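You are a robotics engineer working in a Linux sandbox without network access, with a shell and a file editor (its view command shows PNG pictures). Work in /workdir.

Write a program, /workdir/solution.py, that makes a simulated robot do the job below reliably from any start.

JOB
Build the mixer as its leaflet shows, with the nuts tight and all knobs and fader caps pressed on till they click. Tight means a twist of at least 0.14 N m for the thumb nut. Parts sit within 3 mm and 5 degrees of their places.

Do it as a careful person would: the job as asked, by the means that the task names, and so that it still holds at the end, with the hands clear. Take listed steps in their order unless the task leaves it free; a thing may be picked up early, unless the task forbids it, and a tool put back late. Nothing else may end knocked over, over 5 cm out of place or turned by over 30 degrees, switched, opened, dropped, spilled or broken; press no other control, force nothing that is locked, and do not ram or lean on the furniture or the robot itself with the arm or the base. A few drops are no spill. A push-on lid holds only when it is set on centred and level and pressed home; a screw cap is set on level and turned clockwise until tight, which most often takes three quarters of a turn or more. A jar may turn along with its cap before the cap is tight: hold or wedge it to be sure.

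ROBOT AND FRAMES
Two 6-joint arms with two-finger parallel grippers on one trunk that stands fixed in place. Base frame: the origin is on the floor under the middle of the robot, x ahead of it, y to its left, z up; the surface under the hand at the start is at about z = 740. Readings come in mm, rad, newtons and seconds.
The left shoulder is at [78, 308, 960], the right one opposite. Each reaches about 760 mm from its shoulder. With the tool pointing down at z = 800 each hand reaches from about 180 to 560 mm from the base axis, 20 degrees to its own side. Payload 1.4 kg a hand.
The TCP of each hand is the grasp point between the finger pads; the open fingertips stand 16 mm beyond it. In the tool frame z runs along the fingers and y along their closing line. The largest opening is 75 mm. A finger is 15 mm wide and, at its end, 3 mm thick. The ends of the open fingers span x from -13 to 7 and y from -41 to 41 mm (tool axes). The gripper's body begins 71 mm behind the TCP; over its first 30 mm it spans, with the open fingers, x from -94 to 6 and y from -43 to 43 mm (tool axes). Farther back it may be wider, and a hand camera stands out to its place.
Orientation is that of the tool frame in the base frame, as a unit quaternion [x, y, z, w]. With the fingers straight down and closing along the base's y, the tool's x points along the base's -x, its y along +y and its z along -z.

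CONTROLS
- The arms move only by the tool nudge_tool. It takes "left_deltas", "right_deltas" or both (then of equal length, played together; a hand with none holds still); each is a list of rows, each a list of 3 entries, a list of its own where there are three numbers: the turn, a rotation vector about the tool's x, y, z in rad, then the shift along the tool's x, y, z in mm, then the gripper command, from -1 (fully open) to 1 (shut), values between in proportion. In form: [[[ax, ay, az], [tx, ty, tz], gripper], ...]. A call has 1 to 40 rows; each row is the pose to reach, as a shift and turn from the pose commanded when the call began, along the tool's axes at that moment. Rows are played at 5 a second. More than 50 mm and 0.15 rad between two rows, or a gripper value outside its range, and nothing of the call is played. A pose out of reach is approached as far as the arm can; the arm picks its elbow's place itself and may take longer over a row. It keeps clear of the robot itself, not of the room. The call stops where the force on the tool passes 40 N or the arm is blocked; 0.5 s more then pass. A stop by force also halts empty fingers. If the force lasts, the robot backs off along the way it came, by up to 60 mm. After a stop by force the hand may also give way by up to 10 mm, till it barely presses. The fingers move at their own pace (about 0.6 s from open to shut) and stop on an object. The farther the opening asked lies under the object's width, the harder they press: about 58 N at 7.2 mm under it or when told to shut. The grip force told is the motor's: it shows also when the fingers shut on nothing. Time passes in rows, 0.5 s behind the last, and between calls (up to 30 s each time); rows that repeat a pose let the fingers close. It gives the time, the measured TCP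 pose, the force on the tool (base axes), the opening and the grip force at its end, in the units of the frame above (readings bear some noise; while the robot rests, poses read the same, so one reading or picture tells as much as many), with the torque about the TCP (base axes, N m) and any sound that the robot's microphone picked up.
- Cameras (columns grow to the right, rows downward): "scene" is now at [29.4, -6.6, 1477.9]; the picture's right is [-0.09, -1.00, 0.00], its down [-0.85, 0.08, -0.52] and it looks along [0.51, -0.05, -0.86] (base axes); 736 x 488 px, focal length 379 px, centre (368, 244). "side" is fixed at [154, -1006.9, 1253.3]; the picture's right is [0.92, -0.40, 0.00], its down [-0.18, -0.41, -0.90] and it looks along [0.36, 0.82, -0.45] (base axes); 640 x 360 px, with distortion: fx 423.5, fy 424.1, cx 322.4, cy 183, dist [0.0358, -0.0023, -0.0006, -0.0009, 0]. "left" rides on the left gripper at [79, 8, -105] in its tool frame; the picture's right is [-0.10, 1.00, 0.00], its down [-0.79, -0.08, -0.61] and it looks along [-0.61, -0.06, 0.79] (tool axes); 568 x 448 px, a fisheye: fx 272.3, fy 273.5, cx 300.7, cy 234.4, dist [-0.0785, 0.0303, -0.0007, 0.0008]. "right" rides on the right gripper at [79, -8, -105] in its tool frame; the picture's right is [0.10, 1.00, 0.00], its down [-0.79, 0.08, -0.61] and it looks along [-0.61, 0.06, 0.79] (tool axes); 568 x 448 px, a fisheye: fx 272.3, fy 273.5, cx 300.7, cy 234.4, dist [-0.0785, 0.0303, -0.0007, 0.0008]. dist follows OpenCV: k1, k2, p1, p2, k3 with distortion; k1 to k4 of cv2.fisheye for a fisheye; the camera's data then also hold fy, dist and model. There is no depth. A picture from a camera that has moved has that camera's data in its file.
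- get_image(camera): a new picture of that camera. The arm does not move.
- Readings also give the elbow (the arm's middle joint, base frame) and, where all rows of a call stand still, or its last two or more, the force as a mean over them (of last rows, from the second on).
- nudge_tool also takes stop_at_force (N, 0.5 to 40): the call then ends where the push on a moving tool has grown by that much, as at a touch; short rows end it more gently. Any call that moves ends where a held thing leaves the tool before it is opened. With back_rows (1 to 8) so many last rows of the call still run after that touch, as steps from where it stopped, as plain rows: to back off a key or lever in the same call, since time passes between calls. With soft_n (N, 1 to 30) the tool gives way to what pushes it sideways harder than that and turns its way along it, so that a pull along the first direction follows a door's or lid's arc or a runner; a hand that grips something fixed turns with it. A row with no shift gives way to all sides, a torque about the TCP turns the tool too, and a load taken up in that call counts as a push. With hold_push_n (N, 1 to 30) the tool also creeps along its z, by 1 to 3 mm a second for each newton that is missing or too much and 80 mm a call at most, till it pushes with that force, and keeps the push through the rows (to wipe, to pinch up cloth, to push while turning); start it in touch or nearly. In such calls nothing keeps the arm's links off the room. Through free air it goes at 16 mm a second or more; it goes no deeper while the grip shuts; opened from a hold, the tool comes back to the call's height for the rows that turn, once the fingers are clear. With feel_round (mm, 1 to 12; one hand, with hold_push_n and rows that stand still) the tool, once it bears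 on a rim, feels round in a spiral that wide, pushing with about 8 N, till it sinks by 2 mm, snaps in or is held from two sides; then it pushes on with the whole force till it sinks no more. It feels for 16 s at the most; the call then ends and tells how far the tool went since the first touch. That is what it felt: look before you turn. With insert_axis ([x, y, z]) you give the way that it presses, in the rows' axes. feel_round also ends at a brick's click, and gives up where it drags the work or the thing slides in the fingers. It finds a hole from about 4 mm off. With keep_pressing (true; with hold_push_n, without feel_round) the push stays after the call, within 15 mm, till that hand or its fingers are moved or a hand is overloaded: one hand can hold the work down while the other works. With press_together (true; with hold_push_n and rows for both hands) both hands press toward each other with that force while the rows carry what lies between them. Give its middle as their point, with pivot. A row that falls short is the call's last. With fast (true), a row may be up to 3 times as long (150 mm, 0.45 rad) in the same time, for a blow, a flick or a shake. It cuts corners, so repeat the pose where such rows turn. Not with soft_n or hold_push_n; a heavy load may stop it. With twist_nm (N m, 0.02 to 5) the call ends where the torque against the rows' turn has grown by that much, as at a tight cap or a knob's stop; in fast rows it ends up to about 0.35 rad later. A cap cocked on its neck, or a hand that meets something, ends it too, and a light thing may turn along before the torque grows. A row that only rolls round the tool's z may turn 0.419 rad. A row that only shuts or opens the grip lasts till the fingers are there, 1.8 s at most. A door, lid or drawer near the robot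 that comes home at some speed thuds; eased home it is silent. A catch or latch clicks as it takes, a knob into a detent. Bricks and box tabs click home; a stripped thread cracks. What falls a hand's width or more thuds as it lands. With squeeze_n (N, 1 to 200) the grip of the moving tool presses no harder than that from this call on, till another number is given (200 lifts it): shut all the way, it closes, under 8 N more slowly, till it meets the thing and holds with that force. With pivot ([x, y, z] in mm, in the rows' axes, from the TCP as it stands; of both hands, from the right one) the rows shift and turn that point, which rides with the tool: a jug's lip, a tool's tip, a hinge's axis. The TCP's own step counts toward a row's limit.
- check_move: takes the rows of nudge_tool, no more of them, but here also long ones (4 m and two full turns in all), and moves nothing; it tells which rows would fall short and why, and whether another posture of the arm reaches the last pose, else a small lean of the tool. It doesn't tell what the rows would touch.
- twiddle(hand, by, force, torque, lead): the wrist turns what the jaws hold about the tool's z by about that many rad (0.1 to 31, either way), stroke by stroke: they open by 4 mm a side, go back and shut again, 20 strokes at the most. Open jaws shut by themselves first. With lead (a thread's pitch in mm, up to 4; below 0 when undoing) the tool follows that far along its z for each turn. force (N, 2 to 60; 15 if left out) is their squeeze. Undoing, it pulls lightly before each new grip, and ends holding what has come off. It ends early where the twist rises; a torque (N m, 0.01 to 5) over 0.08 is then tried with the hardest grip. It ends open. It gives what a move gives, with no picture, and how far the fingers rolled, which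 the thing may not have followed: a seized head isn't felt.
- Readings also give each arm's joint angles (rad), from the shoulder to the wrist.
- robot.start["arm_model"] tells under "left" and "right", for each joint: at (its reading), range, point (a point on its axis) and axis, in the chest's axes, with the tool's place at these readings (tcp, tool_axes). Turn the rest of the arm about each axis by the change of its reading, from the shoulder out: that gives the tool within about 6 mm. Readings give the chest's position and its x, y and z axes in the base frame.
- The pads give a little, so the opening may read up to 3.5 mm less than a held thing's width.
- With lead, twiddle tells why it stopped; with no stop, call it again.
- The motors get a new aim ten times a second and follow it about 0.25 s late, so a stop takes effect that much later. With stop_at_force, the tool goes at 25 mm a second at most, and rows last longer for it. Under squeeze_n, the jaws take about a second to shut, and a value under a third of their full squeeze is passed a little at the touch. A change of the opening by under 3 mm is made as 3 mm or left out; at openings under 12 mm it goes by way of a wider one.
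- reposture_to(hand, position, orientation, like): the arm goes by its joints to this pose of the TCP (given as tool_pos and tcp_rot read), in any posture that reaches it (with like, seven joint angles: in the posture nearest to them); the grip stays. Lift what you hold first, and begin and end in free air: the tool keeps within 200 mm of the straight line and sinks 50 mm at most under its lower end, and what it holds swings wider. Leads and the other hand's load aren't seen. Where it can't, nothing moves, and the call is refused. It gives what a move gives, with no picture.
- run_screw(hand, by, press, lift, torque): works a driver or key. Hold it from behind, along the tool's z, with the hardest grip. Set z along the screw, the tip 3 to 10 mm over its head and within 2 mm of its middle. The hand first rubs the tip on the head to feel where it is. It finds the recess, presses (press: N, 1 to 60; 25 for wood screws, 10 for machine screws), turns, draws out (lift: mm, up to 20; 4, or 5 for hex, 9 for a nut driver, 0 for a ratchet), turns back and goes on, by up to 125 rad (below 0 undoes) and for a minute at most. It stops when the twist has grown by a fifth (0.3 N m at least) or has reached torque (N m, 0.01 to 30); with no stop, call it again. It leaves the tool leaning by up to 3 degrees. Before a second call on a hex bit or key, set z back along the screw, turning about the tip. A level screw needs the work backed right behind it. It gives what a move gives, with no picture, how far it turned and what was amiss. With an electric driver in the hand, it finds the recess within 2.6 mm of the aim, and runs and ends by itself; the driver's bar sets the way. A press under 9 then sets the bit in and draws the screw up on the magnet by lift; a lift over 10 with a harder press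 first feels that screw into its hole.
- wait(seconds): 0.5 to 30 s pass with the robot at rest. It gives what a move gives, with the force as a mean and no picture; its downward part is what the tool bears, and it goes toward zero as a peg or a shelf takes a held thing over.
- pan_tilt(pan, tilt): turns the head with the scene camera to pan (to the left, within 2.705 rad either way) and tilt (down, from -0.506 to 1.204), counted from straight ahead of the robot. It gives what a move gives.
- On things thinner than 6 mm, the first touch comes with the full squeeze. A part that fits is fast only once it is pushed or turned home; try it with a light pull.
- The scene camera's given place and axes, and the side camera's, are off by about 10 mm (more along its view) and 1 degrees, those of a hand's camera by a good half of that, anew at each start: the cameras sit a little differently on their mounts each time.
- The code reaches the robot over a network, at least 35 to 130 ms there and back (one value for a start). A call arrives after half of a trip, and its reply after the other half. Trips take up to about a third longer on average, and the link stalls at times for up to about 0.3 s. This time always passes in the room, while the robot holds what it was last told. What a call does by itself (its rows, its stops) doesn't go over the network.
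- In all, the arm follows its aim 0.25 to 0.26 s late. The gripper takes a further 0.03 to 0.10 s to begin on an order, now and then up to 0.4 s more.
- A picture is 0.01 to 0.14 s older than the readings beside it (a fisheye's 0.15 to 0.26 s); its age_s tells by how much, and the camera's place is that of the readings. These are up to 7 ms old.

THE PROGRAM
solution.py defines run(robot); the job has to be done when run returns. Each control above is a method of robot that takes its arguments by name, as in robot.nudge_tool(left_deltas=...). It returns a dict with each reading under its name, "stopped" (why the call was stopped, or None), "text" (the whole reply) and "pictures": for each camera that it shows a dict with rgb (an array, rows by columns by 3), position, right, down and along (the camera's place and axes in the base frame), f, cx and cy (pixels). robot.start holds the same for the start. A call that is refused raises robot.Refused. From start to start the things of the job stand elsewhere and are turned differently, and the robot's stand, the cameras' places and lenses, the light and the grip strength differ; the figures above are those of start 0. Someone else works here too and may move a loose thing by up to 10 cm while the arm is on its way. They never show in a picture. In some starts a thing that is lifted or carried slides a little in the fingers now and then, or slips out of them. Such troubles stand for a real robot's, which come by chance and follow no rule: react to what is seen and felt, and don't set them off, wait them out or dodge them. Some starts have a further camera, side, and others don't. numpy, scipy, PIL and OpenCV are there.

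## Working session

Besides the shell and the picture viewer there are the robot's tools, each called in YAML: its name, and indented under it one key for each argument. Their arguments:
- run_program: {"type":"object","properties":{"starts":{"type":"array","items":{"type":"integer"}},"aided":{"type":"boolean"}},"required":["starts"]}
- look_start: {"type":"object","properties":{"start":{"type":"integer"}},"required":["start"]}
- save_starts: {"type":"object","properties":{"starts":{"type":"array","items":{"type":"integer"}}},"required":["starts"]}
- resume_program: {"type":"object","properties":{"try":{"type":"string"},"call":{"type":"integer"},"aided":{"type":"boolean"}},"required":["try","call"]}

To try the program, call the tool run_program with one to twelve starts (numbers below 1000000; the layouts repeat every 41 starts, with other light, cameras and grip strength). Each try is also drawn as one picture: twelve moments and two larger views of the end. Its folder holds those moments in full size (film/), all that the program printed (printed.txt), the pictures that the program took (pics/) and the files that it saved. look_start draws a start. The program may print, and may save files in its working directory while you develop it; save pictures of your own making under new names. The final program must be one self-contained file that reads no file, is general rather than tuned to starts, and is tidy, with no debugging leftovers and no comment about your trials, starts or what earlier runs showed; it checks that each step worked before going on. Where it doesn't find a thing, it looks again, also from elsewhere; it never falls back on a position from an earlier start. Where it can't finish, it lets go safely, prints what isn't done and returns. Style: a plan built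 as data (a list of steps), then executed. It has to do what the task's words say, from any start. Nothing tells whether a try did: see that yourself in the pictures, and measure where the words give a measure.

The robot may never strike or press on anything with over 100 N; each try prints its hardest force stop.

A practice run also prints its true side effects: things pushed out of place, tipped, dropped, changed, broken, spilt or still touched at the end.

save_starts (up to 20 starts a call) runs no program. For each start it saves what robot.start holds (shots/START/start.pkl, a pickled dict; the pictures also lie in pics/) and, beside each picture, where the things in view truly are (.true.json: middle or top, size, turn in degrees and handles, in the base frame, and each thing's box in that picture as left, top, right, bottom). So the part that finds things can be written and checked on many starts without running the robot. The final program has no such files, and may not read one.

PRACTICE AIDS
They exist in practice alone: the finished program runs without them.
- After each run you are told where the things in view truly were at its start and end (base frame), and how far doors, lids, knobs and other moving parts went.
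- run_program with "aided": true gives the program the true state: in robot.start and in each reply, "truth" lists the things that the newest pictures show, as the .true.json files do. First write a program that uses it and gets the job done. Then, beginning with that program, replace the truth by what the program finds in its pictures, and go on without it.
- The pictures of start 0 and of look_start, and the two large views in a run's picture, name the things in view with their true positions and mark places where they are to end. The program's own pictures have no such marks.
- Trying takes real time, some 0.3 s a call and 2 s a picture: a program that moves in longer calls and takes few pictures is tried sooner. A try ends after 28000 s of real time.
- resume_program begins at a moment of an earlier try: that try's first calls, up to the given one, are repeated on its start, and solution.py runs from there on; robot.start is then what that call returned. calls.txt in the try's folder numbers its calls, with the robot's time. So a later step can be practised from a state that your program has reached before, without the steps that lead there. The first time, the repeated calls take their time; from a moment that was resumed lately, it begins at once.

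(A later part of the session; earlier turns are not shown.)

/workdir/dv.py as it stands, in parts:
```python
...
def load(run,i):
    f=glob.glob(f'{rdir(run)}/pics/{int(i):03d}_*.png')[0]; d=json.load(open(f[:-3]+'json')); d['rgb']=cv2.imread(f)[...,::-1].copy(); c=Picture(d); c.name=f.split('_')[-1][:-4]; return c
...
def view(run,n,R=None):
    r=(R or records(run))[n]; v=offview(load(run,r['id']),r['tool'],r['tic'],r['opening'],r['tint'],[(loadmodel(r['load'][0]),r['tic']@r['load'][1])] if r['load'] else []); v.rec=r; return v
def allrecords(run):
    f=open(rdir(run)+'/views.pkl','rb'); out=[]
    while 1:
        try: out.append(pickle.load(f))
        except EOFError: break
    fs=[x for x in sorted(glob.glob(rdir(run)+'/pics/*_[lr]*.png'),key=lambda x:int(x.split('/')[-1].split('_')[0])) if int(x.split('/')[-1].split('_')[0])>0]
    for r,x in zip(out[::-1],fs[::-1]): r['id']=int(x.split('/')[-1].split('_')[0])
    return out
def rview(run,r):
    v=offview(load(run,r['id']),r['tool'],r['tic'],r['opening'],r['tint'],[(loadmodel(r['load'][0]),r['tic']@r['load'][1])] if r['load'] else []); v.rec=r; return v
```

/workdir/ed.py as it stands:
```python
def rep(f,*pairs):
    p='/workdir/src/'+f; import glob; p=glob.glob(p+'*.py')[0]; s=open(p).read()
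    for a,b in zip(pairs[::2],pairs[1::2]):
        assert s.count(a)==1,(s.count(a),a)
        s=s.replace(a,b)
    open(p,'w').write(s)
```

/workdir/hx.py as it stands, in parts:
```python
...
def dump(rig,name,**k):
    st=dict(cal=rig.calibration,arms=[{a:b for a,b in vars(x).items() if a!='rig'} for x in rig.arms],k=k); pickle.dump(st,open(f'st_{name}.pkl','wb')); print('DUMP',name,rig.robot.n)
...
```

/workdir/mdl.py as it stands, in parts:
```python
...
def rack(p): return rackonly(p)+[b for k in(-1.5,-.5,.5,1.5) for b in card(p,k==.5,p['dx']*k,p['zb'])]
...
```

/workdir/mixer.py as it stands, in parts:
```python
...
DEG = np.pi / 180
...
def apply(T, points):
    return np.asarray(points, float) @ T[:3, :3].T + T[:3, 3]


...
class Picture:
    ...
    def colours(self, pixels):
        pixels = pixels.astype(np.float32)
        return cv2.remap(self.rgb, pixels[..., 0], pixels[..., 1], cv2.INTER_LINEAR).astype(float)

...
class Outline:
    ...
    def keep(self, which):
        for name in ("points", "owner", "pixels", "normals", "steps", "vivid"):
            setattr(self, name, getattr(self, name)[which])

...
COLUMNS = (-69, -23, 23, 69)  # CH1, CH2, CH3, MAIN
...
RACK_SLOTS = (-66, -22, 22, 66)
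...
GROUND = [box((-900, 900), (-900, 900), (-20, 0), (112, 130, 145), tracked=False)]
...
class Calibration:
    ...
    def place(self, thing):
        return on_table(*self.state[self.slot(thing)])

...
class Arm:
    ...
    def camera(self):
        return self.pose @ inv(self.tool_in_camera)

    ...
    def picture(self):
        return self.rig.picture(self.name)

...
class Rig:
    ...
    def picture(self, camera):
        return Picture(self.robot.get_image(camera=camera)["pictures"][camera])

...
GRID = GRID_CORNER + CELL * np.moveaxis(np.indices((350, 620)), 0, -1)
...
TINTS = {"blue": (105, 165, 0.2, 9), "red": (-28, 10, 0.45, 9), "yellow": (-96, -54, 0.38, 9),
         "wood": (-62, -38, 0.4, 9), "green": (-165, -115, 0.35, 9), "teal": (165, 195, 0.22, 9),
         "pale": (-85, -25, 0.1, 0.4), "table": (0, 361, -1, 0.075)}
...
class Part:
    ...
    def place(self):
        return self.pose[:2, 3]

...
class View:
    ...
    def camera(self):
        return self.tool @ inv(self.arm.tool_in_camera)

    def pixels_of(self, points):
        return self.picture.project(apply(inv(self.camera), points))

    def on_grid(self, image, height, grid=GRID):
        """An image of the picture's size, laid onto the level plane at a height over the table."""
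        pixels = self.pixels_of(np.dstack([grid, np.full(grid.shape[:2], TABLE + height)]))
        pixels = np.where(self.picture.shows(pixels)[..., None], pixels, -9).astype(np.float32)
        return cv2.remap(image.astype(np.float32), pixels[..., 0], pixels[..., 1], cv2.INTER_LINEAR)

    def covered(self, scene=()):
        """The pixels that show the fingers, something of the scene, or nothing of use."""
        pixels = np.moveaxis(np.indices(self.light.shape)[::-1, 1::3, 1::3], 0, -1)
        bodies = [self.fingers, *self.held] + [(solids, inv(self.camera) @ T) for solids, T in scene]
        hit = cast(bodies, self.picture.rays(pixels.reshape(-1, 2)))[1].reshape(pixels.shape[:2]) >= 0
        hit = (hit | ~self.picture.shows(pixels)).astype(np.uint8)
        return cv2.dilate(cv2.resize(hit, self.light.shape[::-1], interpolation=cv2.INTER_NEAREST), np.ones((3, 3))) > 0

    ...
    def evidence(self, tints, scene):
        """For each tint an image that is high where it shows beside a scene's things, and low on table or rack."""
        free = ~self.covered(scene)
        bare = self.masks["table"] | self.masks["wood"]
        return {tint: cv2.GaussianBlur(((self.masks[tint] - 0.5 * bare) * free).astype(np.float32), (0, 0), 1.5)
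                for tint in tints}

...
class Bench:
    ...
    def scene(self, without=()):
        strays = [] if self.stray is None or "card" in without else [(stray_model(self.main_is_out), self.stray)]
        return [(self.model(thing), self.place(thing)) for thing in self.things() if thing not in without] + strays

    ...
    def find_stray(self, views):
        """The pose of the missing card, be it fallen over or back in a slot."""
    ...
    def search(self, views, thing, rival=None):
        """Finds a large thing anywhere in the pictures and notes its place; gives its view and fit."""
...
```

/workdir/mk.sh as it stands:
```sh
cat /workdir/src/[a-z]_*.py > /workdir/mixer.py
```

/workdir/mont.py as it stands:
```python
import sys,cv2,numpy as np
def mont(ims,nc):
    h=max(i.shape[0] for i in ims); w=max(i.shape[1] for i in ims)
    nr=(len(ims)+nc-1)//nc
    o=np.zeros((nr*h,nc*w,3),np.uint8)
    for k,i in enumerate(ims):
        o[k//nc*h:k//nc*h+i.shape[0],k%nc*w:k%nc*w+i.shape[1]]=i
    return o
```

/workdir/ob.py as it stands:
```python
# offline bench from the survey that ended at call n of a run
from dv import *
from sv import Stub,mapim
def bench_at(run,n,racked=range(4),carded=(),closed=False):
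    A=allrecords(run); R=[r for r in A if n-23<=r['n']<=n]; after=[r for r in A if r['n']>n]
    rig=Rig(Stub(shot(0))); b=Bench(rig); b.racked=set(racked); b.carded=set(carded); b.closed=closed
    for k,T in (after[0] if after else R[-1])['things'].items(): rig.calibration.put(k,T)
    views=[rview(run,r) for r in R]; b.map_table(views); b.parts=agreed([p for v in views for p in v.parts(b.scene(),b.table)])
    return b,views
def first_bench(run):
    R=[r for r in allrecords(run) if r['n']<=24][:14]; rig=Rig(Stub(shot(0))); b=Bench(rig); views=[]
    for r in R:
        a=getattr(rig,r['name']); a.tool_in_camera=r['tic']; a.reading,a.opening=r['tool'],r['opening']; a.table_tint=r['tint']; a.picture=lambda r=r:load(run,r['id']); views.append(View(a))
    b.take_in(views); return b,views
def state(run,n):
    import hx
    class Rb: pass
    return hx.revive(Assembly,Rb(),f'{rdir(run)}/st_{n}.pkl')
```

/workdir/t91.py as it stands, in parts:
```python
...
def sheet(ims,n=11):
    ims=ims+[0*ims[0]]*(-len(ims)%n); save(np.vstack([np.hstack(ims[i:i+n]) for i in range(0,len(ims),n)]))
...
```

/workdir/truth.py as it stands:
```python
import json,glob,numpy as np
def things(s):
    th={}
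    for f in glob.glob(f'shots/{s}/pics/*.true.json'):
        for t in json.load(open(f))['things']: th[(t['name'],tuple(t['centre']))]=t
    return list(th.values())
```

```bash
cd /workdir && cat t91.py t90.py | head -60; cat > t106.py <<'E'
from t90 import *
from t91 import sheet
import sys
ims=[]
for run in sys.argv[1:]:
    A=allrecords(run); R=A[-14:]
    case=R[-1]['things']['case']
    vs=[rview(run,r) for r in R]
    vs.sort(key=lambda v:norm(v.camera[:3,3]-case[:3,3]))
    for v in vs[:2]:
        p=v.pixels_of(apply(case,[(x,y,z) for x in(-140,140) for y in(-95,95) for z in(0,80)]))
        a=np.maximum(p.min(0),0).astype(int); b=p.max(0).astype(int)
        im=v.picture.rgb[a[1]:b[1],a[0]:b[0]][::-1,::-1]
        ims.append(cv2.resize(np.ascontiguousarray(im),(640,480),interpolation=cv2.INTER_CUBIC))
sheet(ims,2)
E
python t106.py 075_start83 075_start84 075_start85
```

```text
from dv import *
import sys,re
def photos(runs):
    out=[]
    for run in runs:
        A={r['n']:r for r in allrecords(run)}
        for l in open(rdir(run)+'/out.txt'):
            if l.startswith('PHOTO'):
                _,n,k,lie,x,y,yaw=l.split(); out.append((run,A[int(n)],k,int(lie),on_table(float(x),float(y),float(yaw)*DEG)))
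    return out
def crop(v,T,h=45,k=2,text='',fit=None):
    u=v.pixels_of(T[:3,3]+8*UP).round().astype(int); im=v.picture.rgb
    im=cv2.getRectSubPix(im,(2*h+1,2*h+1),tuple(map(float,u))); im=cv2.resize((255*(im/255.)**.75).astype(np.uint8),None,fx=k,fy=k,interpolation=cv2.INTER_CUBIC)
    if fit is not None and hasattr(fit,'outline'):
        for p,g in zip(fit.outline.pixels,fit.found): cv2.circle(im,tuple(np.round((p-u+h+.5)*k-.5).astype(int)),0,(0,255,255) if g else (255,0,255),-1)
    im=np.ascontiguousarray(im[::-1,::-1])
    for i,t in enumerate(text.split('\n')): cv2.putText(im,t,(2,11+12*i),0,.38,(255,255,255),1)
    return im
def sheet(ims,n=11):
    ims=ims+[0*ims[0]]*(-len(ims)%n); save(np.vstack([np.hstack(ims[i:i+n]) for i in range(0,len(ims),n)]))
if __name__=='__main__':
    P=sorted(photos(sys.argv[1:]),key=lambda p:p[2:4]); sheet([crop(rview(run,r),T,text=f'{k} {lie} #{r["n"]}') for run,r,k,lie,T in P])
import glob,re,sys
from hx import *
from ob import state
def states():
    for f in sorted(glob.glob('runs/06[35]_*/out.txt')+glob.glob('runs/059_*/out.txt')):
        m=re.search(r'STEP card of channel 2 #(\d+)',open(f).read())
        if m: yield f.split('/')[1],state(f.split('/')[1],m.group(1))
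def drops(b,rng,n):
    rel=b.relief(b.scene()); pts=np.array([(0,y,z) for y in range(-80,81,8) for z in (0,12,24,37)]+[(0,y,58) for y in (52,14,-38)],float)
    out=[]
    while len(out)<n:
        R=b.place('rack'); c=(R@shift(rng.choice([-66,-22,22,66])))[:2,3]; c=c+rng.uniform(0,.6)**2*(b.place('case')[:2,3]-c)+rng.normal(0,35,2)
        s=rng.choice([-1,1]); T=on_table(*c,yaw_of(R)+rng.normal(0,.45))@pose(rotation([0,-s*90*DEG,0]),(25*s,0,0))
        P=apply(T,pts); m=apply(T,(0,-5,24)); h=rel[cells(P)]
        if h.max()>200: continue
        A=np.c_[P[:,:2]-m[:2],np.ones(len(P))]; x,y,z=linprog((0,0,1),-A,-(h+3+3*(h==0)),bounds=(None,None)).x
        if np.hypot(x,y)>.9: continue
        out.append(shift(*m+z*UP)@pose(rotation(np.arctan([y,-x,0])))@shift(*-m)@T)
    return out
def edge_holds(main,skews=(0,),ys=None):
    ch=list(itertools.product(ys or ([0,20,-15] if main else [-18,-56]),(0,180),SIGNS,skews,range(-36,53,8)))
    return np.array([shift(0,y,19)@pose(rotation([0,s*90*DEG,0]))@pose(about_z((90+half+sk)*DEG),(0,0,-CARD_LYING))@pinch(t*DEG,0.5) for y,half,s,sk,t in ch])
if __name__=='__main__':
  rng=np.random.default_rng(0); tot=[]
  for name,w in states():
    b=w.bench; b.racked-={1}; rel=b.obstacles(['card']); pins,eff=pin_holds(False); res=[]
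    for T in drops(b,rng,30):
        r=[any(np.isfinite(hold_costs(a,T[None],H,op,rel,4)).any() for a in w.rig.arms) for H,op in((pins,PIN_OPENING),(edge_holds(False),54),(edge_holds(False,(-24,-12,0,12,24)),58))]
        res.append(r+[r[0]|r[1],r[0]|r[2],apply(T,(0,0,24))[2]-TABLE<9])
    tot+=res; print(name,b.place('rack')[:2,3].round(),np.mean(res,0).round(2),flush=True)
  tot=np.array(tot); print(tot.mean(0),tot[tot[:,-1]].mean(0))Traceback (most recent call last):
  File "/workdir/t106.py", line 6, in <module>
    A=allrecords(run); R=A[-14:]
      ^^^^^^^^^^
NameError: name 'allrecords' is not defined
```

View /workdir/v/a.png

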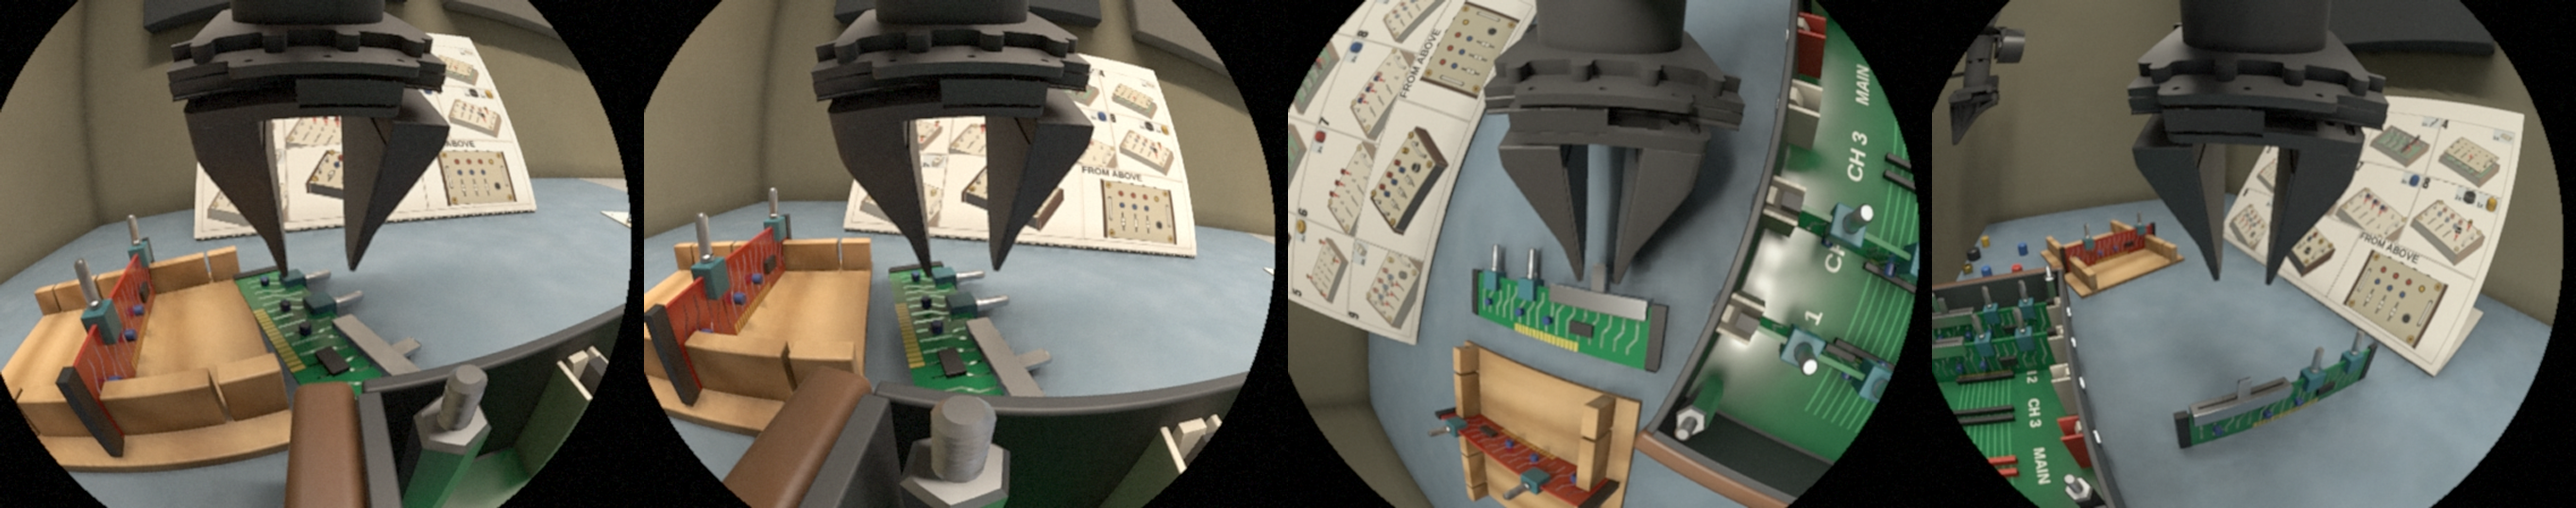

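```bash
cd /workdir && sed -i 's/from t90 import \*/from dv import */' t106.py && python t106.py 075_start83 075_start84 075_start85
```

```text
(no output)
```

View /workdir/v/a.png

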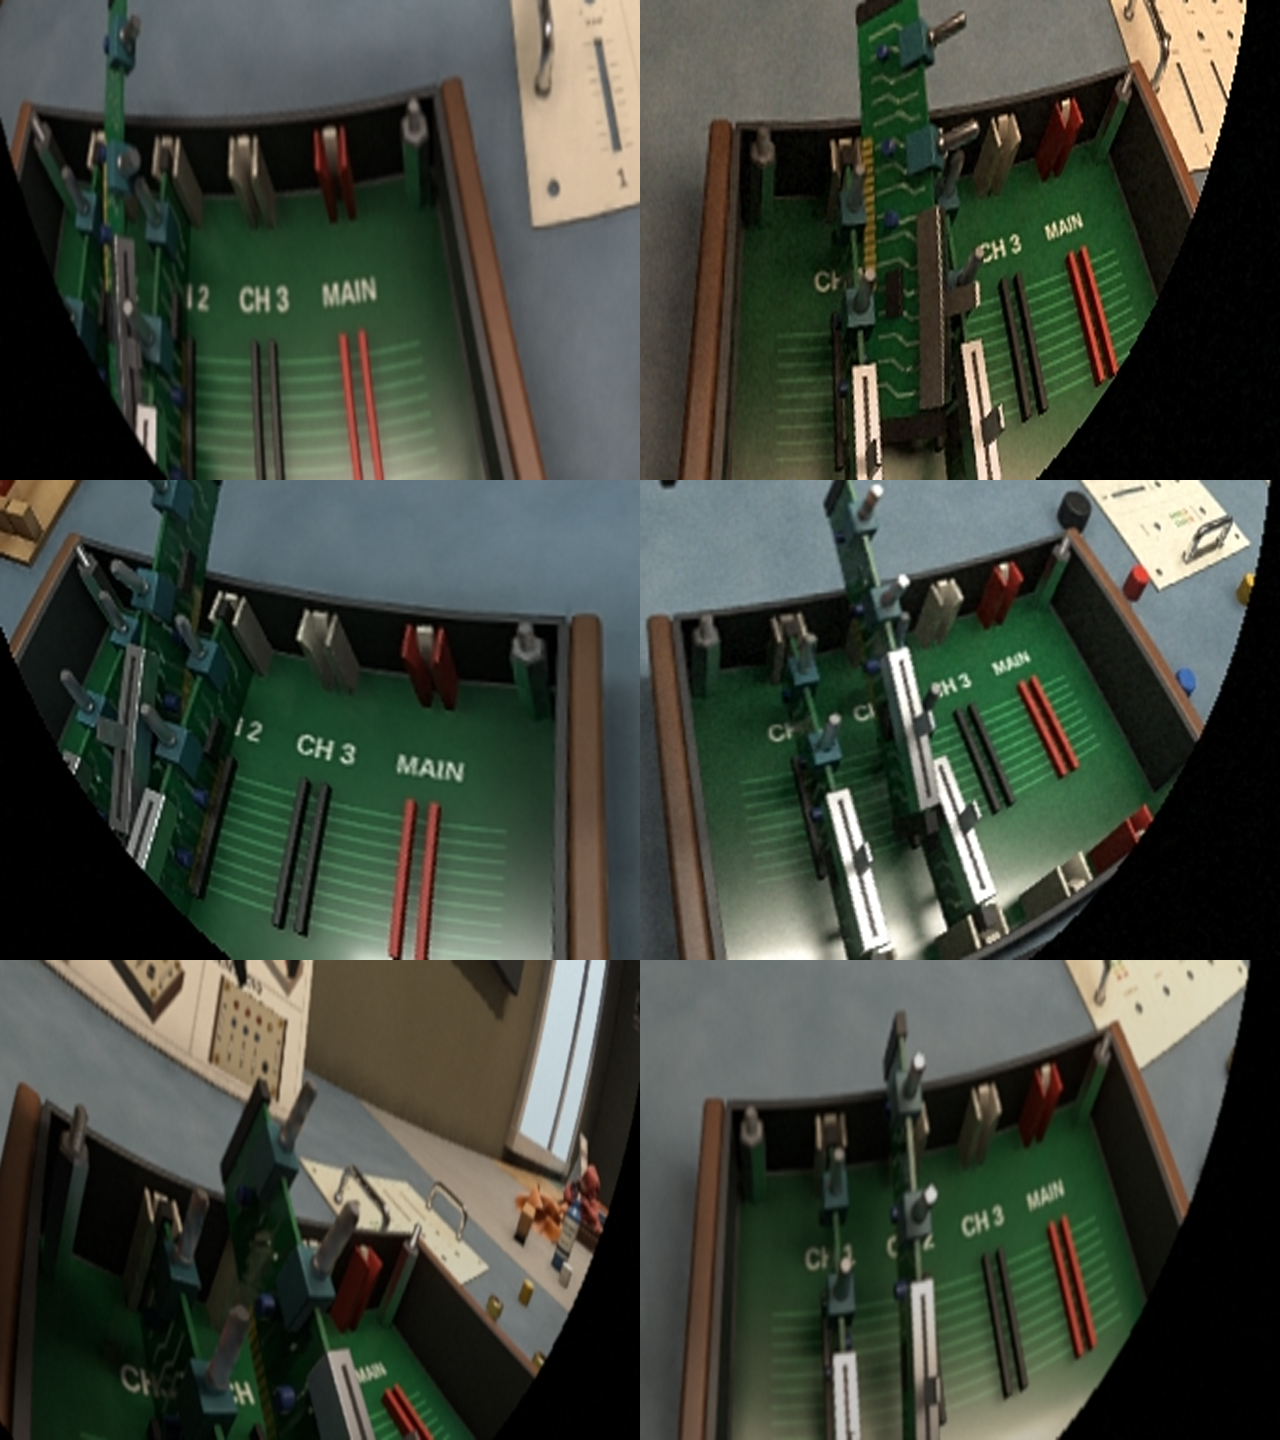

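```bash
cd /workdir && cat src/b_vision.py
```

```text
# ---------------------------------------------------------------- pictures and outline fitting

ANY = (-1, -1, -1)
OPPONENT = np.array([[0.4, 0.55, 0.25], [0.95, -1.05, 0.1], [0.45, 0.45, -0.9]])
BODY_ROW = 325  # the gripper's body fills a hand camera's picture from this row on


class Picture:
    """A camera's picture with its lens model. Points are in the camera's own frame."""

    def __init__(self, data):
        self.rgb = np.asarray(data["rgb"])
        axes = Rotation.from_matrix(np.array([data["right"], data["down"], data["along"]]).T)
        self.pose = pose(axes.as_matrix(), data["position"])
        self.focal = np.array([data["f"], data.get("fy", data["f"])])
        self.centre = np.array([data["cx"], data["cy"]])
        self.fisheye = data["dist"] if data.get("model") == "fisheye" else None

    def stretch(self, angle):
        return np.polyval([*self.fisheye[::-1], 1], angle ** 2)

    def project(self, points):
        if self.fisheye is None:
            return points[..., :2] / points[..., 2:] * self.focal + self.centre
        radius = norm(points[..., :2], axis=-1) + 1e-9
        angle = np.minimum(np.arctan2(radius, points[..., 2]), 1.6)
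        return points[..., :2] * (angle * self.stretch(angle) / radius)[..., None] * self.focal + self.centre

    def rays(self, pixels):
        flat = (np.asarray(pixels, float) - self.centre) / self.focal
        radius = norm(flat, axis=-1) + 1e-9
        angle = np.arctan(radius)
        if self.fisheye is not None:
            for _ in range(8):
                angle = radius / self.stretch(angle)
        return np.concatenate([flat * (np.sin(angle) / radius)[..., None], np.cos(angle)[..., None]], -1)

    def shows(self, pixels, rim=5):
        rows, columns = self.rgb.shape[:2]
        if self.fisheye is None:
            return ((pixels > rim) & (pixels < [columns - 1 - rim, rows - 1 - rim])).all(-1)
        inside = ((pixels > rim) & (pixels < [columns - 1 - rim, BODY_ROW])).all(-1)
        return inside & (norm((pixels - self.centre) / self.focal, axis=-1) < 0.98)

    def colours(self, pixels):
        pixels = pixels.astype(np.float32)
        return cv2.remap(self.rgb, pixels[..., 0], pixels[..., 1], cv2.INTER_LINEAR).astype(float)

    @functools.lru_cache(maxsize=4)
    def gradients(self, blur):
        smooth = cv2.GaussianBlur(self.rgb.astype(np.float32), (0, 0), blur)
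        level = cv2.GaussianBlur(smooth.mean(2), (0, 0), 3)[..., None]
        gain = (130 / (level + 30)) ** 0.7 * blur / 8
        smooth = smooth @ OPPONENT.T.astype(np.float32)
        return [cv2.Sobel(smooth, cv2.CV_32F, *way) * gain for way in ((1, 0), (0, 1))]


class Solid:
    """A convex body between two matching polygons. flat: a mark on a surface; vivid: known by its hue alone."""

    def __init__(self, lower, upper, top, side=None, tracked=True, flat=False, vivid=False):
        V = self.corners = np.vstack([lower, upper]).astype(float)
        n = len(lower)
        i, j = np.arange(n), (np.arange(n) + 1) % n
        self.middle = V.mean(0)
        self.radius = norm(V - self.middle, axis=1).max()
        normals = np.vstack([np.cross(V[j + n] - V[i], V[i + n] - V[j]), np.cross(V[1] - V[0], V[2] - V[1]),
                             np.cross(V[n + 1] - V[n], V[n + 2] - V[n + 1])])
        faces = np.vstack([(V[i] + V[j] + V[i + n] + V[j + n]) / 4, V[:n].mean(0), V[n:].mean(0)])
        outward = np.sign(((faces - self.middle) * normals).sum(1))
        self.normals = normals * (outward / norm(normals, axis=1))[:, None]
        self.offsets = (self.normals * faces).sum(1)
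        edges = np.vstack([np.c_[i + n, j + n, i, 0 * i + n + 1], np.c_[i, j, i, 0 * i + n], np.c_[j, j + n, i, j]])
        self.edges = edges[:n] if flat else edges  # two corners and two faces each
        self.sharp = (self.normals[self.edges[:, 2]] * self.normals[self.edges[:, 3]]).sum(1) < 0.6
        self.top, self.side = top, np.multiply(top, 0.62) if side is None else side
        self.colours = np.where((self.normals[:, 2] > 0.6)[:, None] | flat, top, self.side).astype(float)
        self.tracked, self.flat, self.vivid = tracked, flat, vivid

    def at(self, T):
        return Solid(*np.split(apply(T, self.corners), 2), self.top, self.side, self.tracked, self.flat, self.vivid)

    def painted(self, colours):
        other = copy.copy(self)
        other.colours = colours
        return other


def box(xs, ys, zs, *colours, **options):
    ring = [(xs[0], ys[0]), (xs[1], ys[0]), (xs[1], ys[1]), (xs[0], ys[1])]
    return Solid(*([(x, y, z) for x, y in ring] for z in zs), *colours, **options)


def around(middle, half):
    return middle - half, middle + half


def cylinder(x, y, radius, zs, *colours, sides=16, **options):
    angles = np.arange(sides) * 2 * np.pi / sides
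    ring = np.c_[np.cos(angles), np.sin(angles)] * 2 / (1 + np.cos(np.pi / sides))
    rings = (np.c_[ring * r + (x, y), np.full(sides, z)] for r, z in zip(np.broadcast_to(radius, 2), zs))
    return Solid(*rings, *colours, **options)


def corners_of(solids):
    return np.vstack([solid.corners for solid in solids])


def cast(scene, rays):
    """Colour, index and distance of the solid that each ray meets. scene: (solids, pose) pairs."""
    colour, index, depth = np.full((len(rays), 3), -1.0), np.full(len(rays), -1), np.full(len(rays), np.inf)
    count = itertools.count()
    for solids, T in scene:
        eye, ways = -T[:3, 3] @ T[:3, :3], rays @ T[:3, :3]
        for solid, k in zip(solids, count):
            sight = solid.middle - eye
            tangent = sight @ sight - solid.radius ** 2
            near = np.nonzero(ways @ sight > (np.sqrt(tangent) if tangent > 0 else -np.inf))[0]
            if len(near):
                slope = ways[near] @ solid.normals.T
                reach = (solid.offsets - solid.normals @ eye) / np.where(abs(slope) < 1e-9, 1e-9, slope)
                entries = np.where(slope <= -1e-9, reach, -np.inf)
                entry, leave = entries.max(1), np.where(slope > -1e-9, reach, np.inf).min(1)
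                hit = (0 < entry) & (entry < leave) & (entry < depth[near])
                near = near[hit]
                colour[near], index[near], depth[near] = solid.colours[entries.argmax(1)[hit]], k, entry[hit]
    return colour, index, depth


class Outline:
    """The visible edge points of a model, with their normals and colour steps in a picture."""

    def __init__(self, picture, solids, T, others=(), spacing=4.0):
        self.picture = picture
        eye = -T[:3, 3] @ T[:3, :3]
        ends, owner = [], []
        for k, solid in enumerate(solids):
            if solid.tracked:
                a, b = (solid.normals @ eye > solid.offsets)[solid.edges[:, 2:]].T
                ends.append(solid.corners[solid.edges[(a != b) | (a & b & solid.sharp), :2]])
                owner += [k] * len(ends[-1])
        ends = np.vstack(ends)
        lengths = norm(np.diff(picture.project(apply(T, ends)), axis=1)[:, 0], axis=1)
        counts = np.minimum(lengths / spacing + np.arange(len(ends)) * 0.618 % 1, 60).astype(int)
        edge = np.repeat(np.arange(len(ends)), counts)
        part = (np.arange(len(edge)) - (np.cumsum(counts) - counts)[edge] + 0.5) / counts[edge]
        along = (ends[:, 1] - ends[:, 0])[edge]
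        self.points, self.owner = ends[edge, 0] + part[:, None] * along, np.array(owner, int)[edge]
        self.pixels = picture.project(apply(T, self.points))
        along = picture.project(apply(T, self.points + along * 1e-3)) - self.pixels
        self.normals = along[:, ::-1] * [-1, 1] / (norm(along, axis=1)[:, None] + 1e-12)
        self.steps, self.vivid = np.zeros_like(self.points), np.array([solid.vivid for solid in solids])[self.owner]
        self.keep(picture.shows(self.pixels))
        beside = np.vstack([self.pixels + 0.6 * self.normals, self.pixels - 0.6 * self.normals])
        colour, index, depth = (np.array(np.split(a, 2)) for a in cast([(solids, T), *others], picture.rays(beside)))
        own = index == self.owner
        in_front = np.where(own, np.inf, depth).min(0) > norm(apply(T, self.points), axis=1) - 6
        unknown = colour[..., 0] < 0
        steps = (colour[0] - colour[1]) @ OPPONENT.T
        sizes = norm(steps, axis=1)
        steps[self.vivid, 0] = 0
        self.steps = np.where(unknown.any(0)[:, None], 0, steps / (norm(steps, axis=1)[:, None] + 1e-9))
        self.keep(own.any(0) & in_front & (unknown.any(0) | (sizes > 22)) & ~(unknown.all(0) & own.all(0)))

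    def __len__(self):
        return len(self.points)

    def keep(self, which):
        for name in ("points", "owner", "pixels", "normals", "steps", "vivid"):
            setattr(self, name, getattr(self, name)[which])

    def response(self, offsets, blur):
        """How strongly the picture shows each point's edge at the given pixel offsets from it."""
        at = (self.pixels[:, None] + offsets).astype(np.float32)
        gx, gy = (cv2.remap(g, at[..., 0], at[..., 1], cv2.INTER_CUBIC if blur < 1 else cv2.INTER_LINEAR)
                  for g in self.picture.gradients(blur))
        nx, ny = self.normals.T[..., None, None].astype(np.float32)
        across, along = gx * nx + gy * ny, gy * nx - gx * ny
        size = norm(across, axis=-1)
        terms = across * self.steps[:, None].astype(np.float32)
        hue = terms[..., 1] + terms[..., 2]
        expected = hue + np.where(self.vivid[:, None], np.minimum(0.7 * abs(across[..., 0]), 2 * hue), terms[..., 0])
        match = np.where(self.steps.any(1)[:, None], expected, 0.7 * size)
        return match * np.clip(match / (np.hypot(size, 1.5 * norm(along, axis=-1)) + 1e-3), 0, 1)

    def nearest_edges(self, reach):
        """For each point the offset of the best edge along its normal, and a weight for it."""
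        way = np.arange(-reach - 0.5, reach + 0.51, 0.5)
        offsets, aside = way[:, None] * self.normals[:, None], 0.8 * self.normals[:, None, ::-1] * [1, -1]
        r = sum(self.response(offsets + s * aside, 0.8 if reach < 6 else 1.2) for s in (-1, 1)) / 2
        mid = r[:, 1:-1]
        peaks = (mid >= r[:, :-2]) & (mid > r[:, 2:]) & (mid > 2.2)
        merit = peaks * mid / (mid + 6) * np.exp(-0.7 * (way[1:-1] / reach) ** 2)
        best = merit.argmax(1)
        a, b, c = (r[np.arange(len(r)), best + k] for k in range(3))
        between = 0.25 * np.clip((a - c) / np.minimum(a - 2 * b + c, -1e-6), -1, 1)
        return way[best + 1] + between, (merit.max(1) > 0) * b / (b + 6)

    def jacobian(self, T, normals):
        """Pixel shifts along the normals for a small turn and shift of the model in its own frame."""
        points = apply(T, self.points)
        pixels = self.picture.project(points)
        slopes = np.stack([((self.picture.project(points + 0.01 * axis) - pixels) * normals).sum(1) * 100
                           for axis in T[:3, :3].T], 1)
        return np.c_[np.cross(self.points, slopes), slopes]


class Fit:
    """A model drawn onto a picture's edges, from `start`, and held near `guess` by `spread`."""

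    def __init__(self, picture, solids, guess, spread, others=(), start=None, reaches=(10, 6, 4, 2.5, 2), spacing=4.0):
        self.pose, self.quality, self.merit = guess if start is None else start, 0.0, 0.0
        prior = np.diag(np.asarray(spread, float) ** -2)
        for reach in reaches:
            outline = Outline(picture, solids, self.pose, others, spacing)
            if len(outline) < 8:
                return
            offsets, strength = outline.nearest_edges(reach)
            A, away, x = outline.jacobian(self.pose, outline.normals), untwist(inv(guess) @ self.pose), np.zeros(6)
            for limit in np.geomspace(reach * 1.3, max(reach * 0.4, 1.3), 6):
                weights = strength * np.clip(1 - ((offsets - A @ x) / limit) ** 2, 0, 1) ** 2 / (reach * 0.35) ** 2
                x = np.linalg.solve(A.T @ (A * weights[:, None]) + prior, A.T @ (weights * offsets) - prior @ away)
            self.pose = self.pose @ twist(x)
        self.outline, self.found = outline, (strength > 0) & (abs(offsets - A @ x) < 1)
        self.quality = self.found.mean()
        self.merit = self.quality * len(outline) ** 0.3


def likely_poses(picture, solids, T, others, slide, roll, zoom, count):
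    """Poses near T whose outlines match best when slid (px), rolled and zoomed in the picture."""
    outline = Outline(picture, solids, T, others, 5.0)
    if len(outline) < 8:
        return []
    outline.keep(np.random.default_rng(0).permutation(len(outline))[:300])
    n, step, middle = len(outline), 2.5, outline.pixels.mean(0)
    spokes = outline.pixels - middle
    size = norm(spokes, axis=1).max()
    half, pad = int(slide / step) + 1, int(size * np.hypot(roll, zoom) / step) + 2
    line = np.arange(-half - pad, half + pad + 1) * step
    r = outline.response(np.stack(np.meshgrid(line, line), -1).reshape(-1, 2), 1.6).reshape(n, len(line), -1)
    windows = np.lib.stride_tricks.sliding_window_view(r / (r + 6), (2 * half + 1,) * 2, axis=(1, 2))
    trials = []
    for angle, scale in itertools.product(*(np.arange(-int(v * size / 4), int(v * size / 4) + 1) * 4 / size
                                            for v in (roll, zoom))):
        warped = (1 + scale) * spokes @ about_z(angle)[:2, :2]
        column, row = (np.round((warped - spokes) / step).astype(int) + pad).T
        scores = windows[np.arange(n), row, column].sum(0)
        best = np.array(np.unravel_index(scores.argmax(), scores.shape))
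        trials.append((scores.max(), middle + warped + step * (best[::-1] - half)))
    chosen, poses = [], []
    for _, pixels in sorted(trials, key=lambda trial: -trial[0]):
        if len(chosen) < count and all(norm(pixels - other, axis=1).mean() > 5 for other in chosen):
            chosen.append(pixels)
            X, damping = T, np.diag(np.array([0.01, 0.01, 0.05, 30, 30, 30]) ** -2)
            for _ in range(3):
                A = np.vstack([outline.jacobian(X, axis) for axis in np.eye(2)])
                miss = (pixels - picture.project(apply(X, outline.points))).T.ravel()
                X = X @ twist(np.linalg.solve(A.T @ A / n + damping, A.T @ miss / n))
            poses.append(X)
    return poses


def locate(picture, solids, guess, spread, others=(), slide=40, roll=6 * DEG, zoom=0.08, count=3):
    """The best fit of a model whose pose in the camera's frame is roughly known."""
    starts = [guess] + likely_poses(picture, solids, guess, others, slide, roll, zoom, count)
    return max((Fit(picture, solids, guess, spread, others, start) for start in starts), key=lambda fit: fit.merit)
```

```bash
cd /workdir && grep -l "DROPPED\|LEG" runs/*/out.txt | wc -l; grep -l "find_stray\|likely_strays" t*.py; grep -h "SURVEY\|DROPPED\|LEG\|: the" runs/075_start84/out.txt | cut -c1-150 | head -30; python - <<'E'
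from dv import *
A=allrecords('075_start84'); r=A[-1]; print([t for t in r['truth'] if 'card' in t['name']])
E
```

```text
44
t60.py
SURVEY #24 case(606.0,16.5,740.0;-91.2) rack(596.3,322.5,740.0;-86.6) plate(616.3,-327.6,740.0;178.9) red(408,4) nut(412,-75) red(472,134) cap(434,165
DROPPED 0 #184 [566. 387. 843.]
card of channel 1: the card was dropped on purpose
SURVEY #210 case(431.5,3.7,740.0;-88.0) rack(595.8,320.1,740.0;-86.7) plate(615.8,-328.8,740.0;178.9) red(500,-206) red(355,-186) cap(366,250) red(367
LEG #210 [579.8 447.3 749.6] ypr[-80.2  -0.2 -89.1] left cost363 op15 y-38 dir [-0.97  0.   -0.26] tilt14 -> [420. 500. 746.] ypr[ -0.   0. -90.]
LEG #229 [420. 500. 746.] ypr[ -0.   0. -90.] left cost202 op15 y14 dir [-0.74  0.   -0.67] tilt42 -> [460. 540. 770.] ypr[-80.   0.   0.]
LEG #250 [460. 540. 770.] ypr[-80.   0.   0.] left cost23 op22 y-18 dir [ 0.    0.28 -0.96] tilt16 -> False
DROPPED 1 #285 [491. 110. 869.]
card of channel 2: the card was dropped on purpose
SURVEY #308 case(431.3,3.6,740.0;-88.0) rack(595.8,319.6,740.0;-86.7) plate(615.6,-328.7,740.0;178.9) red(355,-186) red(500,-205) blue(430,226) yellow
LEG #308 [558.3  80.1 777.1] ypr[-121.4  -21.7   79.1] right cost291 op15 y-38 dir [ 0.62  0.22 -0.75] tilt39 -> [ 420. -420.  770.] ypr[-140.    0.  
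    #316 stopped in row 7 (right hand): the held thing left the tool; the commanded pose is now the measured one
card of channel 2: the card slipped out of the right hand
SURVEY #339 case(431.2,3.4,740.0;-88.1) rack(595.8,319.2,740.0;-86.7) plate(615.4,-329.0,740.0;178.9) yellow(448,-341) blue(430,227) red(356,-186) red
LEG #339 [568.4  96.1 749. ] ypr[-159.7   -0.1   89.7] left cost411 op56 y-79 dir [ 0.88  0.47 -0.  ] tilt28 -> [460. 540. 746.] ypr[-60.   0.  90.]
LEG #361 [460. 540. 746.] ypr[-60.   0.  90.] left cost239 op15 y-38 dir [ 0.87  0.   -0.5 ] tilt30 -> [460. 540. 770.] ypr[20.  0.  0.]
LEG #381 [460. 540. 770.] ypr[20.  0.  0.] left cost18 op22 y-18 dir [ 0.    0.28 -0.96] tilt16 -> False
DROPPED 2 #421 [466.  39. 867.]
card of channel 3: the card was dropped on purpose
card of channel 3: the missing card is not to be seen
card of channel 3: the missing card is not to be seen
card of channel 3: the missing card is not to be seen
card of channel 3: the missing card is not to be seen
card of channel 3: the missing card is not to be seen
card of channel 3: the missing card is not to be seen
card of channel 3: the missing card is not to be seen
card of channel 3: the missing card is not to be seen
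card of channel 3: the missing card is not to be seen
card of channel 3: the missing card is not to be seen
card of channel 3: the missing card is not to be seen
[{'name': 'channel card', 'centre': [438.0, 83.0, 778.0], 'size': [12.0, 160.0, 60.0], 'yaw': -86.0, 'tilt': 0, 'foot_top_z': [748.0, 808.0]}, {'name': 'channel card', 'centre': [483.0, 52.0, 805.0], 'size': [12.0, 160.0, 60.0], 'yaw': -85.0, 'tilt': 22, 'foot_top_z': [748.0, 863.0]}, {'name': 'channel card', 'centre': [441.0, 37.0, 778.0], 'size': [12.0, 160.0, 60.0], 'yaw': -86.0, 'tilt': 0, 'foot_top_z': [748.0, 808.0]}, {'name': 'main card', 'centre': [598.0, 313.0, 776.0], 'size': [12.0, 160.0, 60.0], 'yaw': -85.0, 'tilt': 0, 'foot_top_z': [746.0, 806.0]}]
```

```bash
cd /workdir && cat > t107.py <<'E'
import os,re,sys,time
os.environ['OMP_NUM_THREADS']='1'
from dv import *
from ob import state
def cases():
    out=[]
    for f in sorted(glob.glob('runs/0[5-9]*_*/st_s*.pkl')):
        run=f.split('/')[1]; n=int(re.search(r'st_s(\d+)',f).group(1))
        try: st=pickle.load(open(f,'rb'))['bench']
        except Exception as e: continue
        if len(st['racked'])+len(st['carded'])<4 and not st['closed']: out.append((run,n))
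    return out
@functools.cache
def recs(run): return allrecords(run)
def setup(run,n):
    w=state(run,'s%d'%n); b=w.bench; R=[r for r in recs(run) if r['n']<=n][-14:]
    vs=[rview(run,r) for r in R]; b.stray=None
    T=[t for r in R for t in (r['truth'] or []) if 'card' in t['name']]
    known=[apply(b.place('rack'),(RACK_SLOTS[k],0,36)) for k in b.racked]+[apply(b.place('case'),(COLUMNS[k],0,38)) for k in b.carded]
    T=[t for t in T if all(norm(np.subtract(t['centre'],k)*[1,1,2])>26 for k in known)]
    return w,b,vs,(T[-1] if T else None)
def one(c):
    try: w,b,vs,t=setup(*c)
    except Exception as e: return c,'setup '+repr(e)
    t0=time.time()
    try: T=b.find_stray(vs)
    except Trouble: T=None
    e=None if T is None or t is None else (apply(T,(0,0,30))-t['centre']).round()
    return c,'%s %s err %s %s t%.0f'%(t and t['centre'],t and t.get('tilt'),'NONE' if T is None else e,'' if T is None else Rotation.from_matrix(T[:3,:3]).as_euler('ZXY',degrees=True).round(),time.time()-t0)
if __name__=='__main__':
    from multiprocessing import Pool
    if not os.path.exists('strays.pkl'):
        C=cases(); keep=[]; cnt={}
        for c in C:
            try: w,b,vs,t=setup(*c)
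            except Exception as e: continue
            key=(c[0],t and tuple(np.round(np.array(t['centre'])/8)))
            cnt[key]=cnt.get(key,0)+1
            if t and cnt[key]<=(3 if t['centre'][2]>790 else 1): keep.append(c)
        pickle.dump(keep,open('strays.pkl','wb'))
    C=[c for c in pickle.load(open('strays.pkl','rb')) if len(sys.argv)<2 or any(a in '%s:%d'%c for a in sys.argv[1:])]
    with Pool(2) as p:
        for c,r in p.imap(one,C): print(*c,r,flush=True)
E
time python t107.py > v/s0.txt 2>&1; wc -l v/s0.txt; cat v/s0.txt | cut -c1-130
```

```text
40 v/s0.txt
050_start50 198 [495.0, 440.0, 773.0] 82 err [-0. -0. -0.] [-76.   0.  85.] t4
050_start59 142 [607.0, 432.0, 746.0] 90 err [-19.  16.   3.] [-80.  -0. -89.] t5
050_start60 149 [636.0, 367.0, 776.0] 0 err [10. -8. -1.] [-93.   0.   3.] t5
050_start61 187 [542.0, 441.0, 746.0] 90 err [11. -2.  3.] [-68.  -0. -89.] t4
050_start62 194 [633.0, 426.0, 797.0] 0 err [ 4. -8.  1.] [-76.  -0.   2.] t4
050_start63 205 [602.0, 383.0, 776.0] 0 err [ 6. 22. -2.] [-79.  -0.   2.] t5
068_start30 106 [617.0, 88.0, 746.0] 93 err [ -2. -10.   0.] [-68.   1.  92.] t5
068_start30 25 [605.0, 88.0, 768.0] 101 err [-18.   3.   6.] [-69. -20. 105.] t5
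075_start83 165 [524.0, 440.0, 797.0] 0 err [ 2.  1. -1.] [-90.  -0.   0.] t4
075_start83 220 [528.0, 363.0, 797.0] 0 err [ 2.  1. -1.] [-90.   0.   1.] t5
075_start83 270 [452.0, 60.0, 797.0] 52 err NONE  t5
075_start83 292 [452.0, 60.0, 797.0] 52 err NONE  t5
075_start83 314 [452.0, 60.0, 797.0] 52 err NONE  t5
075_start84 210 [578.0, 462.0, 746.0] 90 err [  1. -13.   4.] [-80.  -0. -89.] t5
075_start84 308 [567.0, 94.0, 777.0] 79 err [ -7. -14.   0.] [-122.  -21.   79.] t5
075_start84 339 [580.0, 107.0, 746.0] 90 err [-11. -11.   3.] [-160.   -0.   90.] t5
075_start84 444 [483.0, 52.0, 805.0] 22 err NONE  t5
075_start84 466 [483.0, 52.0, 805.0] 22 err NONE  t5
075_start84 488 [483.0, 52.0, 805.0] 22 err NONE  t5
075_start85 283 [619.0, 497.0, 746.0] 90 err [-13.   4.   2.] [-88.   0. -88.] t4
075_start85 384 [448.0, 81.0, 799.0] 17 err NONE  t4
075_start85 406 [448.0, 81.0, 799.0] 17 err NONE  t4
075_start85 429 [448.0, 81.0, 799.0] 17 err NONE  t4
075_start86 184 [644.0, 411.0, 746.0] 90 err [ 4. -2.  2.] [-86.   0. -87.] t4
075_start86 219 [458.0, 464.0, 746.0] 90 err [ 6. -2.  7.] [   0.    2. -111.] t4
075_start86 250 [454.0, 379.0, 746.0] 90 err [ 3. -1.  1.] [ -1.   1. -90.] t4
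075_start86 328 [484.0, 22.0, 778.0] 0 err [ 4. -3.  2.] [-90.  -1.   2.] t4
075_start86 392 [632.0, 90.0, 798.0] 23 err [ 6. -4.  1.] [-90. -23.   1.] t5
075_start86 428 [634.0, 115.0, 769.0] 99 err [ 3.  2. -1.] [-53. -17. 106.] t5
075_start86 471 [652.0, 116.0, 746.0] 85 err [ 6. -2.  0.] [-43.   0.  85.] t5
075_start86 511 [706.0, 99.0, 746.0] 90 err [ 5. -4. -0.] [-44.   1.  88.] t5
075_start87 287 [635.0, 379.0, 785.0] 55 err [-4.  2. -1.] [-85.  -0.  54.] t4
075_start87 335 [433.0, 521.0, 746.0] 90 err [-9.  4.  6.] [-55.  -0.  91.] t4
075_start87 417 [612.0, 296.0, 781.0] 55 err [-3.  2. -1.] [-85.  -8. -50.] t4
075_start87 491 [588.0, 49.0, 769.0] 91 err [-1. -1. -1.] [-77. -19.  90.] t5
075_start87 580 [634.0, 314.0, 797.0] 0 err [ 1.  6. -4.] [-85.   0.   0.] t5
075_start88 216 [599.0, 355.0, 776.0] 0 err [-1.  8. -3.] [-91.  -0.   2.] t5
075_start88 273 [417.0, 22.0, 778.0] 0 err [-4.  2.  3.] [-88.  -1.   1.] t4
075_start88 330 [557.0, 108.0, 774.0] 90 err [-3.  4.  0.] [-101.  -23.  -89.] t5
075_start88 406 [579.0, 269.0, 786.0] 8 err [-1.  5. -3.] [-93.   9.   3.] t5
real	3m5.892s
user	4m41.866s
sys	0m4.563s
```

```bash
cd /workdir && python - <<'E'
from ed import rep
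rep('e','''def disc(radius):''','''def log_ratios(colours):
    logs = np.log(np.add(colours, 10))
    return logs[..., ::2] - logs[..., 1:2]


def has_tint(difference, name):
    least_hue, most_hue, least, most = TINTS[name]
    hue, strength = np.arctan2(difference[..., 1], difference[..., 0]) / DEG, norm(difference, axis=-1)
    return ((hue - least_hue) % 360 < most_hue - least_hue) & (least < strength) & (strength < most)


def disc(radius):''',
'''        logs = np.log(cv2.GaussianBlur(self.picture.rgb.astype(np.float32), (0, 0), 0.8) + 10)
        self.light, tint = np.exp(logs.max(-1)), logs[..., ::2] - logs[..., 1:2]
''','''        smooth = cv2.GaussianBlur(self.picture.rgb.astype(np.float32), (0, 0), 0.8)
        self.light, tint = smooth.max(-1) + 10, log_ratios(smooth)
''',
'''        hue, strength = np.arctan2(self.tint[..., 1], self.tint[..., 0]) / DEG, norm(self.tint, axis=-1)
        self.masks = {name: ((hue - a) % 360 < b - a) & (c < strength) & (strength < d)
                      for name, (a, b, c, d) in TINTS.items()}
''','''        self.masks = {name: has_tint(self.tint, name) for name in TINTS}
''',
'''    def evidence(self, tints, scene):
        """For each tint an image that is high where it shows beside a scene's things, and low on table or rack."""
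        free = ~self.covered(scene)
        bare = self.masks["table"] | self.masks["wood"]
        return {tint: cv2.GaussianBlur(((self.masks[tint] - 0.5 * bare) * free).astype(np.float32), (0, 0), 1.5)
                for tint in tints}
''','''    def evidence(self, tint, scene):
        """An image that is high where a tint shows that a scene does not account for, and low on table or rack."""
        alike = [([solid for solid in solids if has_tint(log_ratios(solid.top) - log_ratios(GROUND[0].top), tint)], T)
                 for solids, T in scene]
        bare = self.masks["table"] | self.masks["wood"]
        return cv2.GaussianBlur(((self.masks[tint] - 0.5 * bare) * ~self.covered(alike)).astype(np.float32), (0, 0), 1.5)
''')
rep('f','''        scene = [([solid for solid in solids if not 1.1 < solid.colours[0, 0] / solid.colours[0, 1] < 2], T)
                 for solids, T in self.scene()]
        images = {view: view.evidence(marks, scene) for view in views}
        near = {view: self.table * (norm(GRID - view.camera[:2, 3], axis=-1) < 450) for view in views}
        areas = {view: view.on_grid(images[view][board] > 0.5, 25) * near[view] for view in views}
''','''        images = {view: {tint: view.evidence(tint, self.scene()) for tint in marks} for view in views}
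        near = {view: self.table * (norm(GRID - view.camera[:2, 3], axis=-1) < 450) for view in views}
        areas = {view: near[view] * sum(view.on_grid(images[view][tint] > 0.5, height) * weight
                                        for tint, height, weight in ((board, 25, 1), ("teal", 60, 5))) for view in views}
''','''(180, 15, 110)''','''(180, 25, 110)''','''self.chance.uniform(0, 60, count)''','''self.chance.uniform(0, 75, count)''')
E
sh mk.sh; time python t107.py 075_start83 075_start84:4 075_start85 | cut -c1-130
```

```text
075_start83 165 [524.0, 440.0, 797.0] 0 err [ 2.  2. -1.] [-91.   0.   0.] t7
075_start83 220 [528.0, 363.0, 797.0] 0 err [ 2.  1. -1.] [-90.   0.   1.] t7
075_start83 270 [452.0, 60.0, 797.0] 52 err [ 1. -1.  0.] [-87.  21.  48.] t7
075_start83 292 [452.0, 60.0, 797.0] 52 err [ 0. -2.  0.] [-87.  21.  48.] t7
075_start83 314 [452.0, 60.0, 797.0] 52 err [ 2. -0. -0.] [-87.  21.  48.] t6
075_start84 444 [483.0, 52.0, 805.0] 22 err NONE  t7
075_start84 466 [483.0, 52.0, 805.0] 22 err [ -9. -13.   3.] [-86.  22.   0.] t7
075_start84 488 [483.0, 52.0, 805.0] 22 err [ -9. -12.   2.] [-86.  21.  -0.] t7
075_start85 283 [619.0, 497.0, 746.0] 90 err [-12.   4.   1.] [-88.   0. -87.] t6
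075_start85 384 [448.0, 81.0, 799.0] 17 err NONE  t6
075_start85 406 [448.0, 81.0, 799.0] 17 err [66. 13. 12.] [160.  36.  17.] t6
075_start85 429 [448.0, 81.0, 799.0] 17 err NONE  t6
real	0m49.926s
user	1m34.757s
sys	0m1.939s
```

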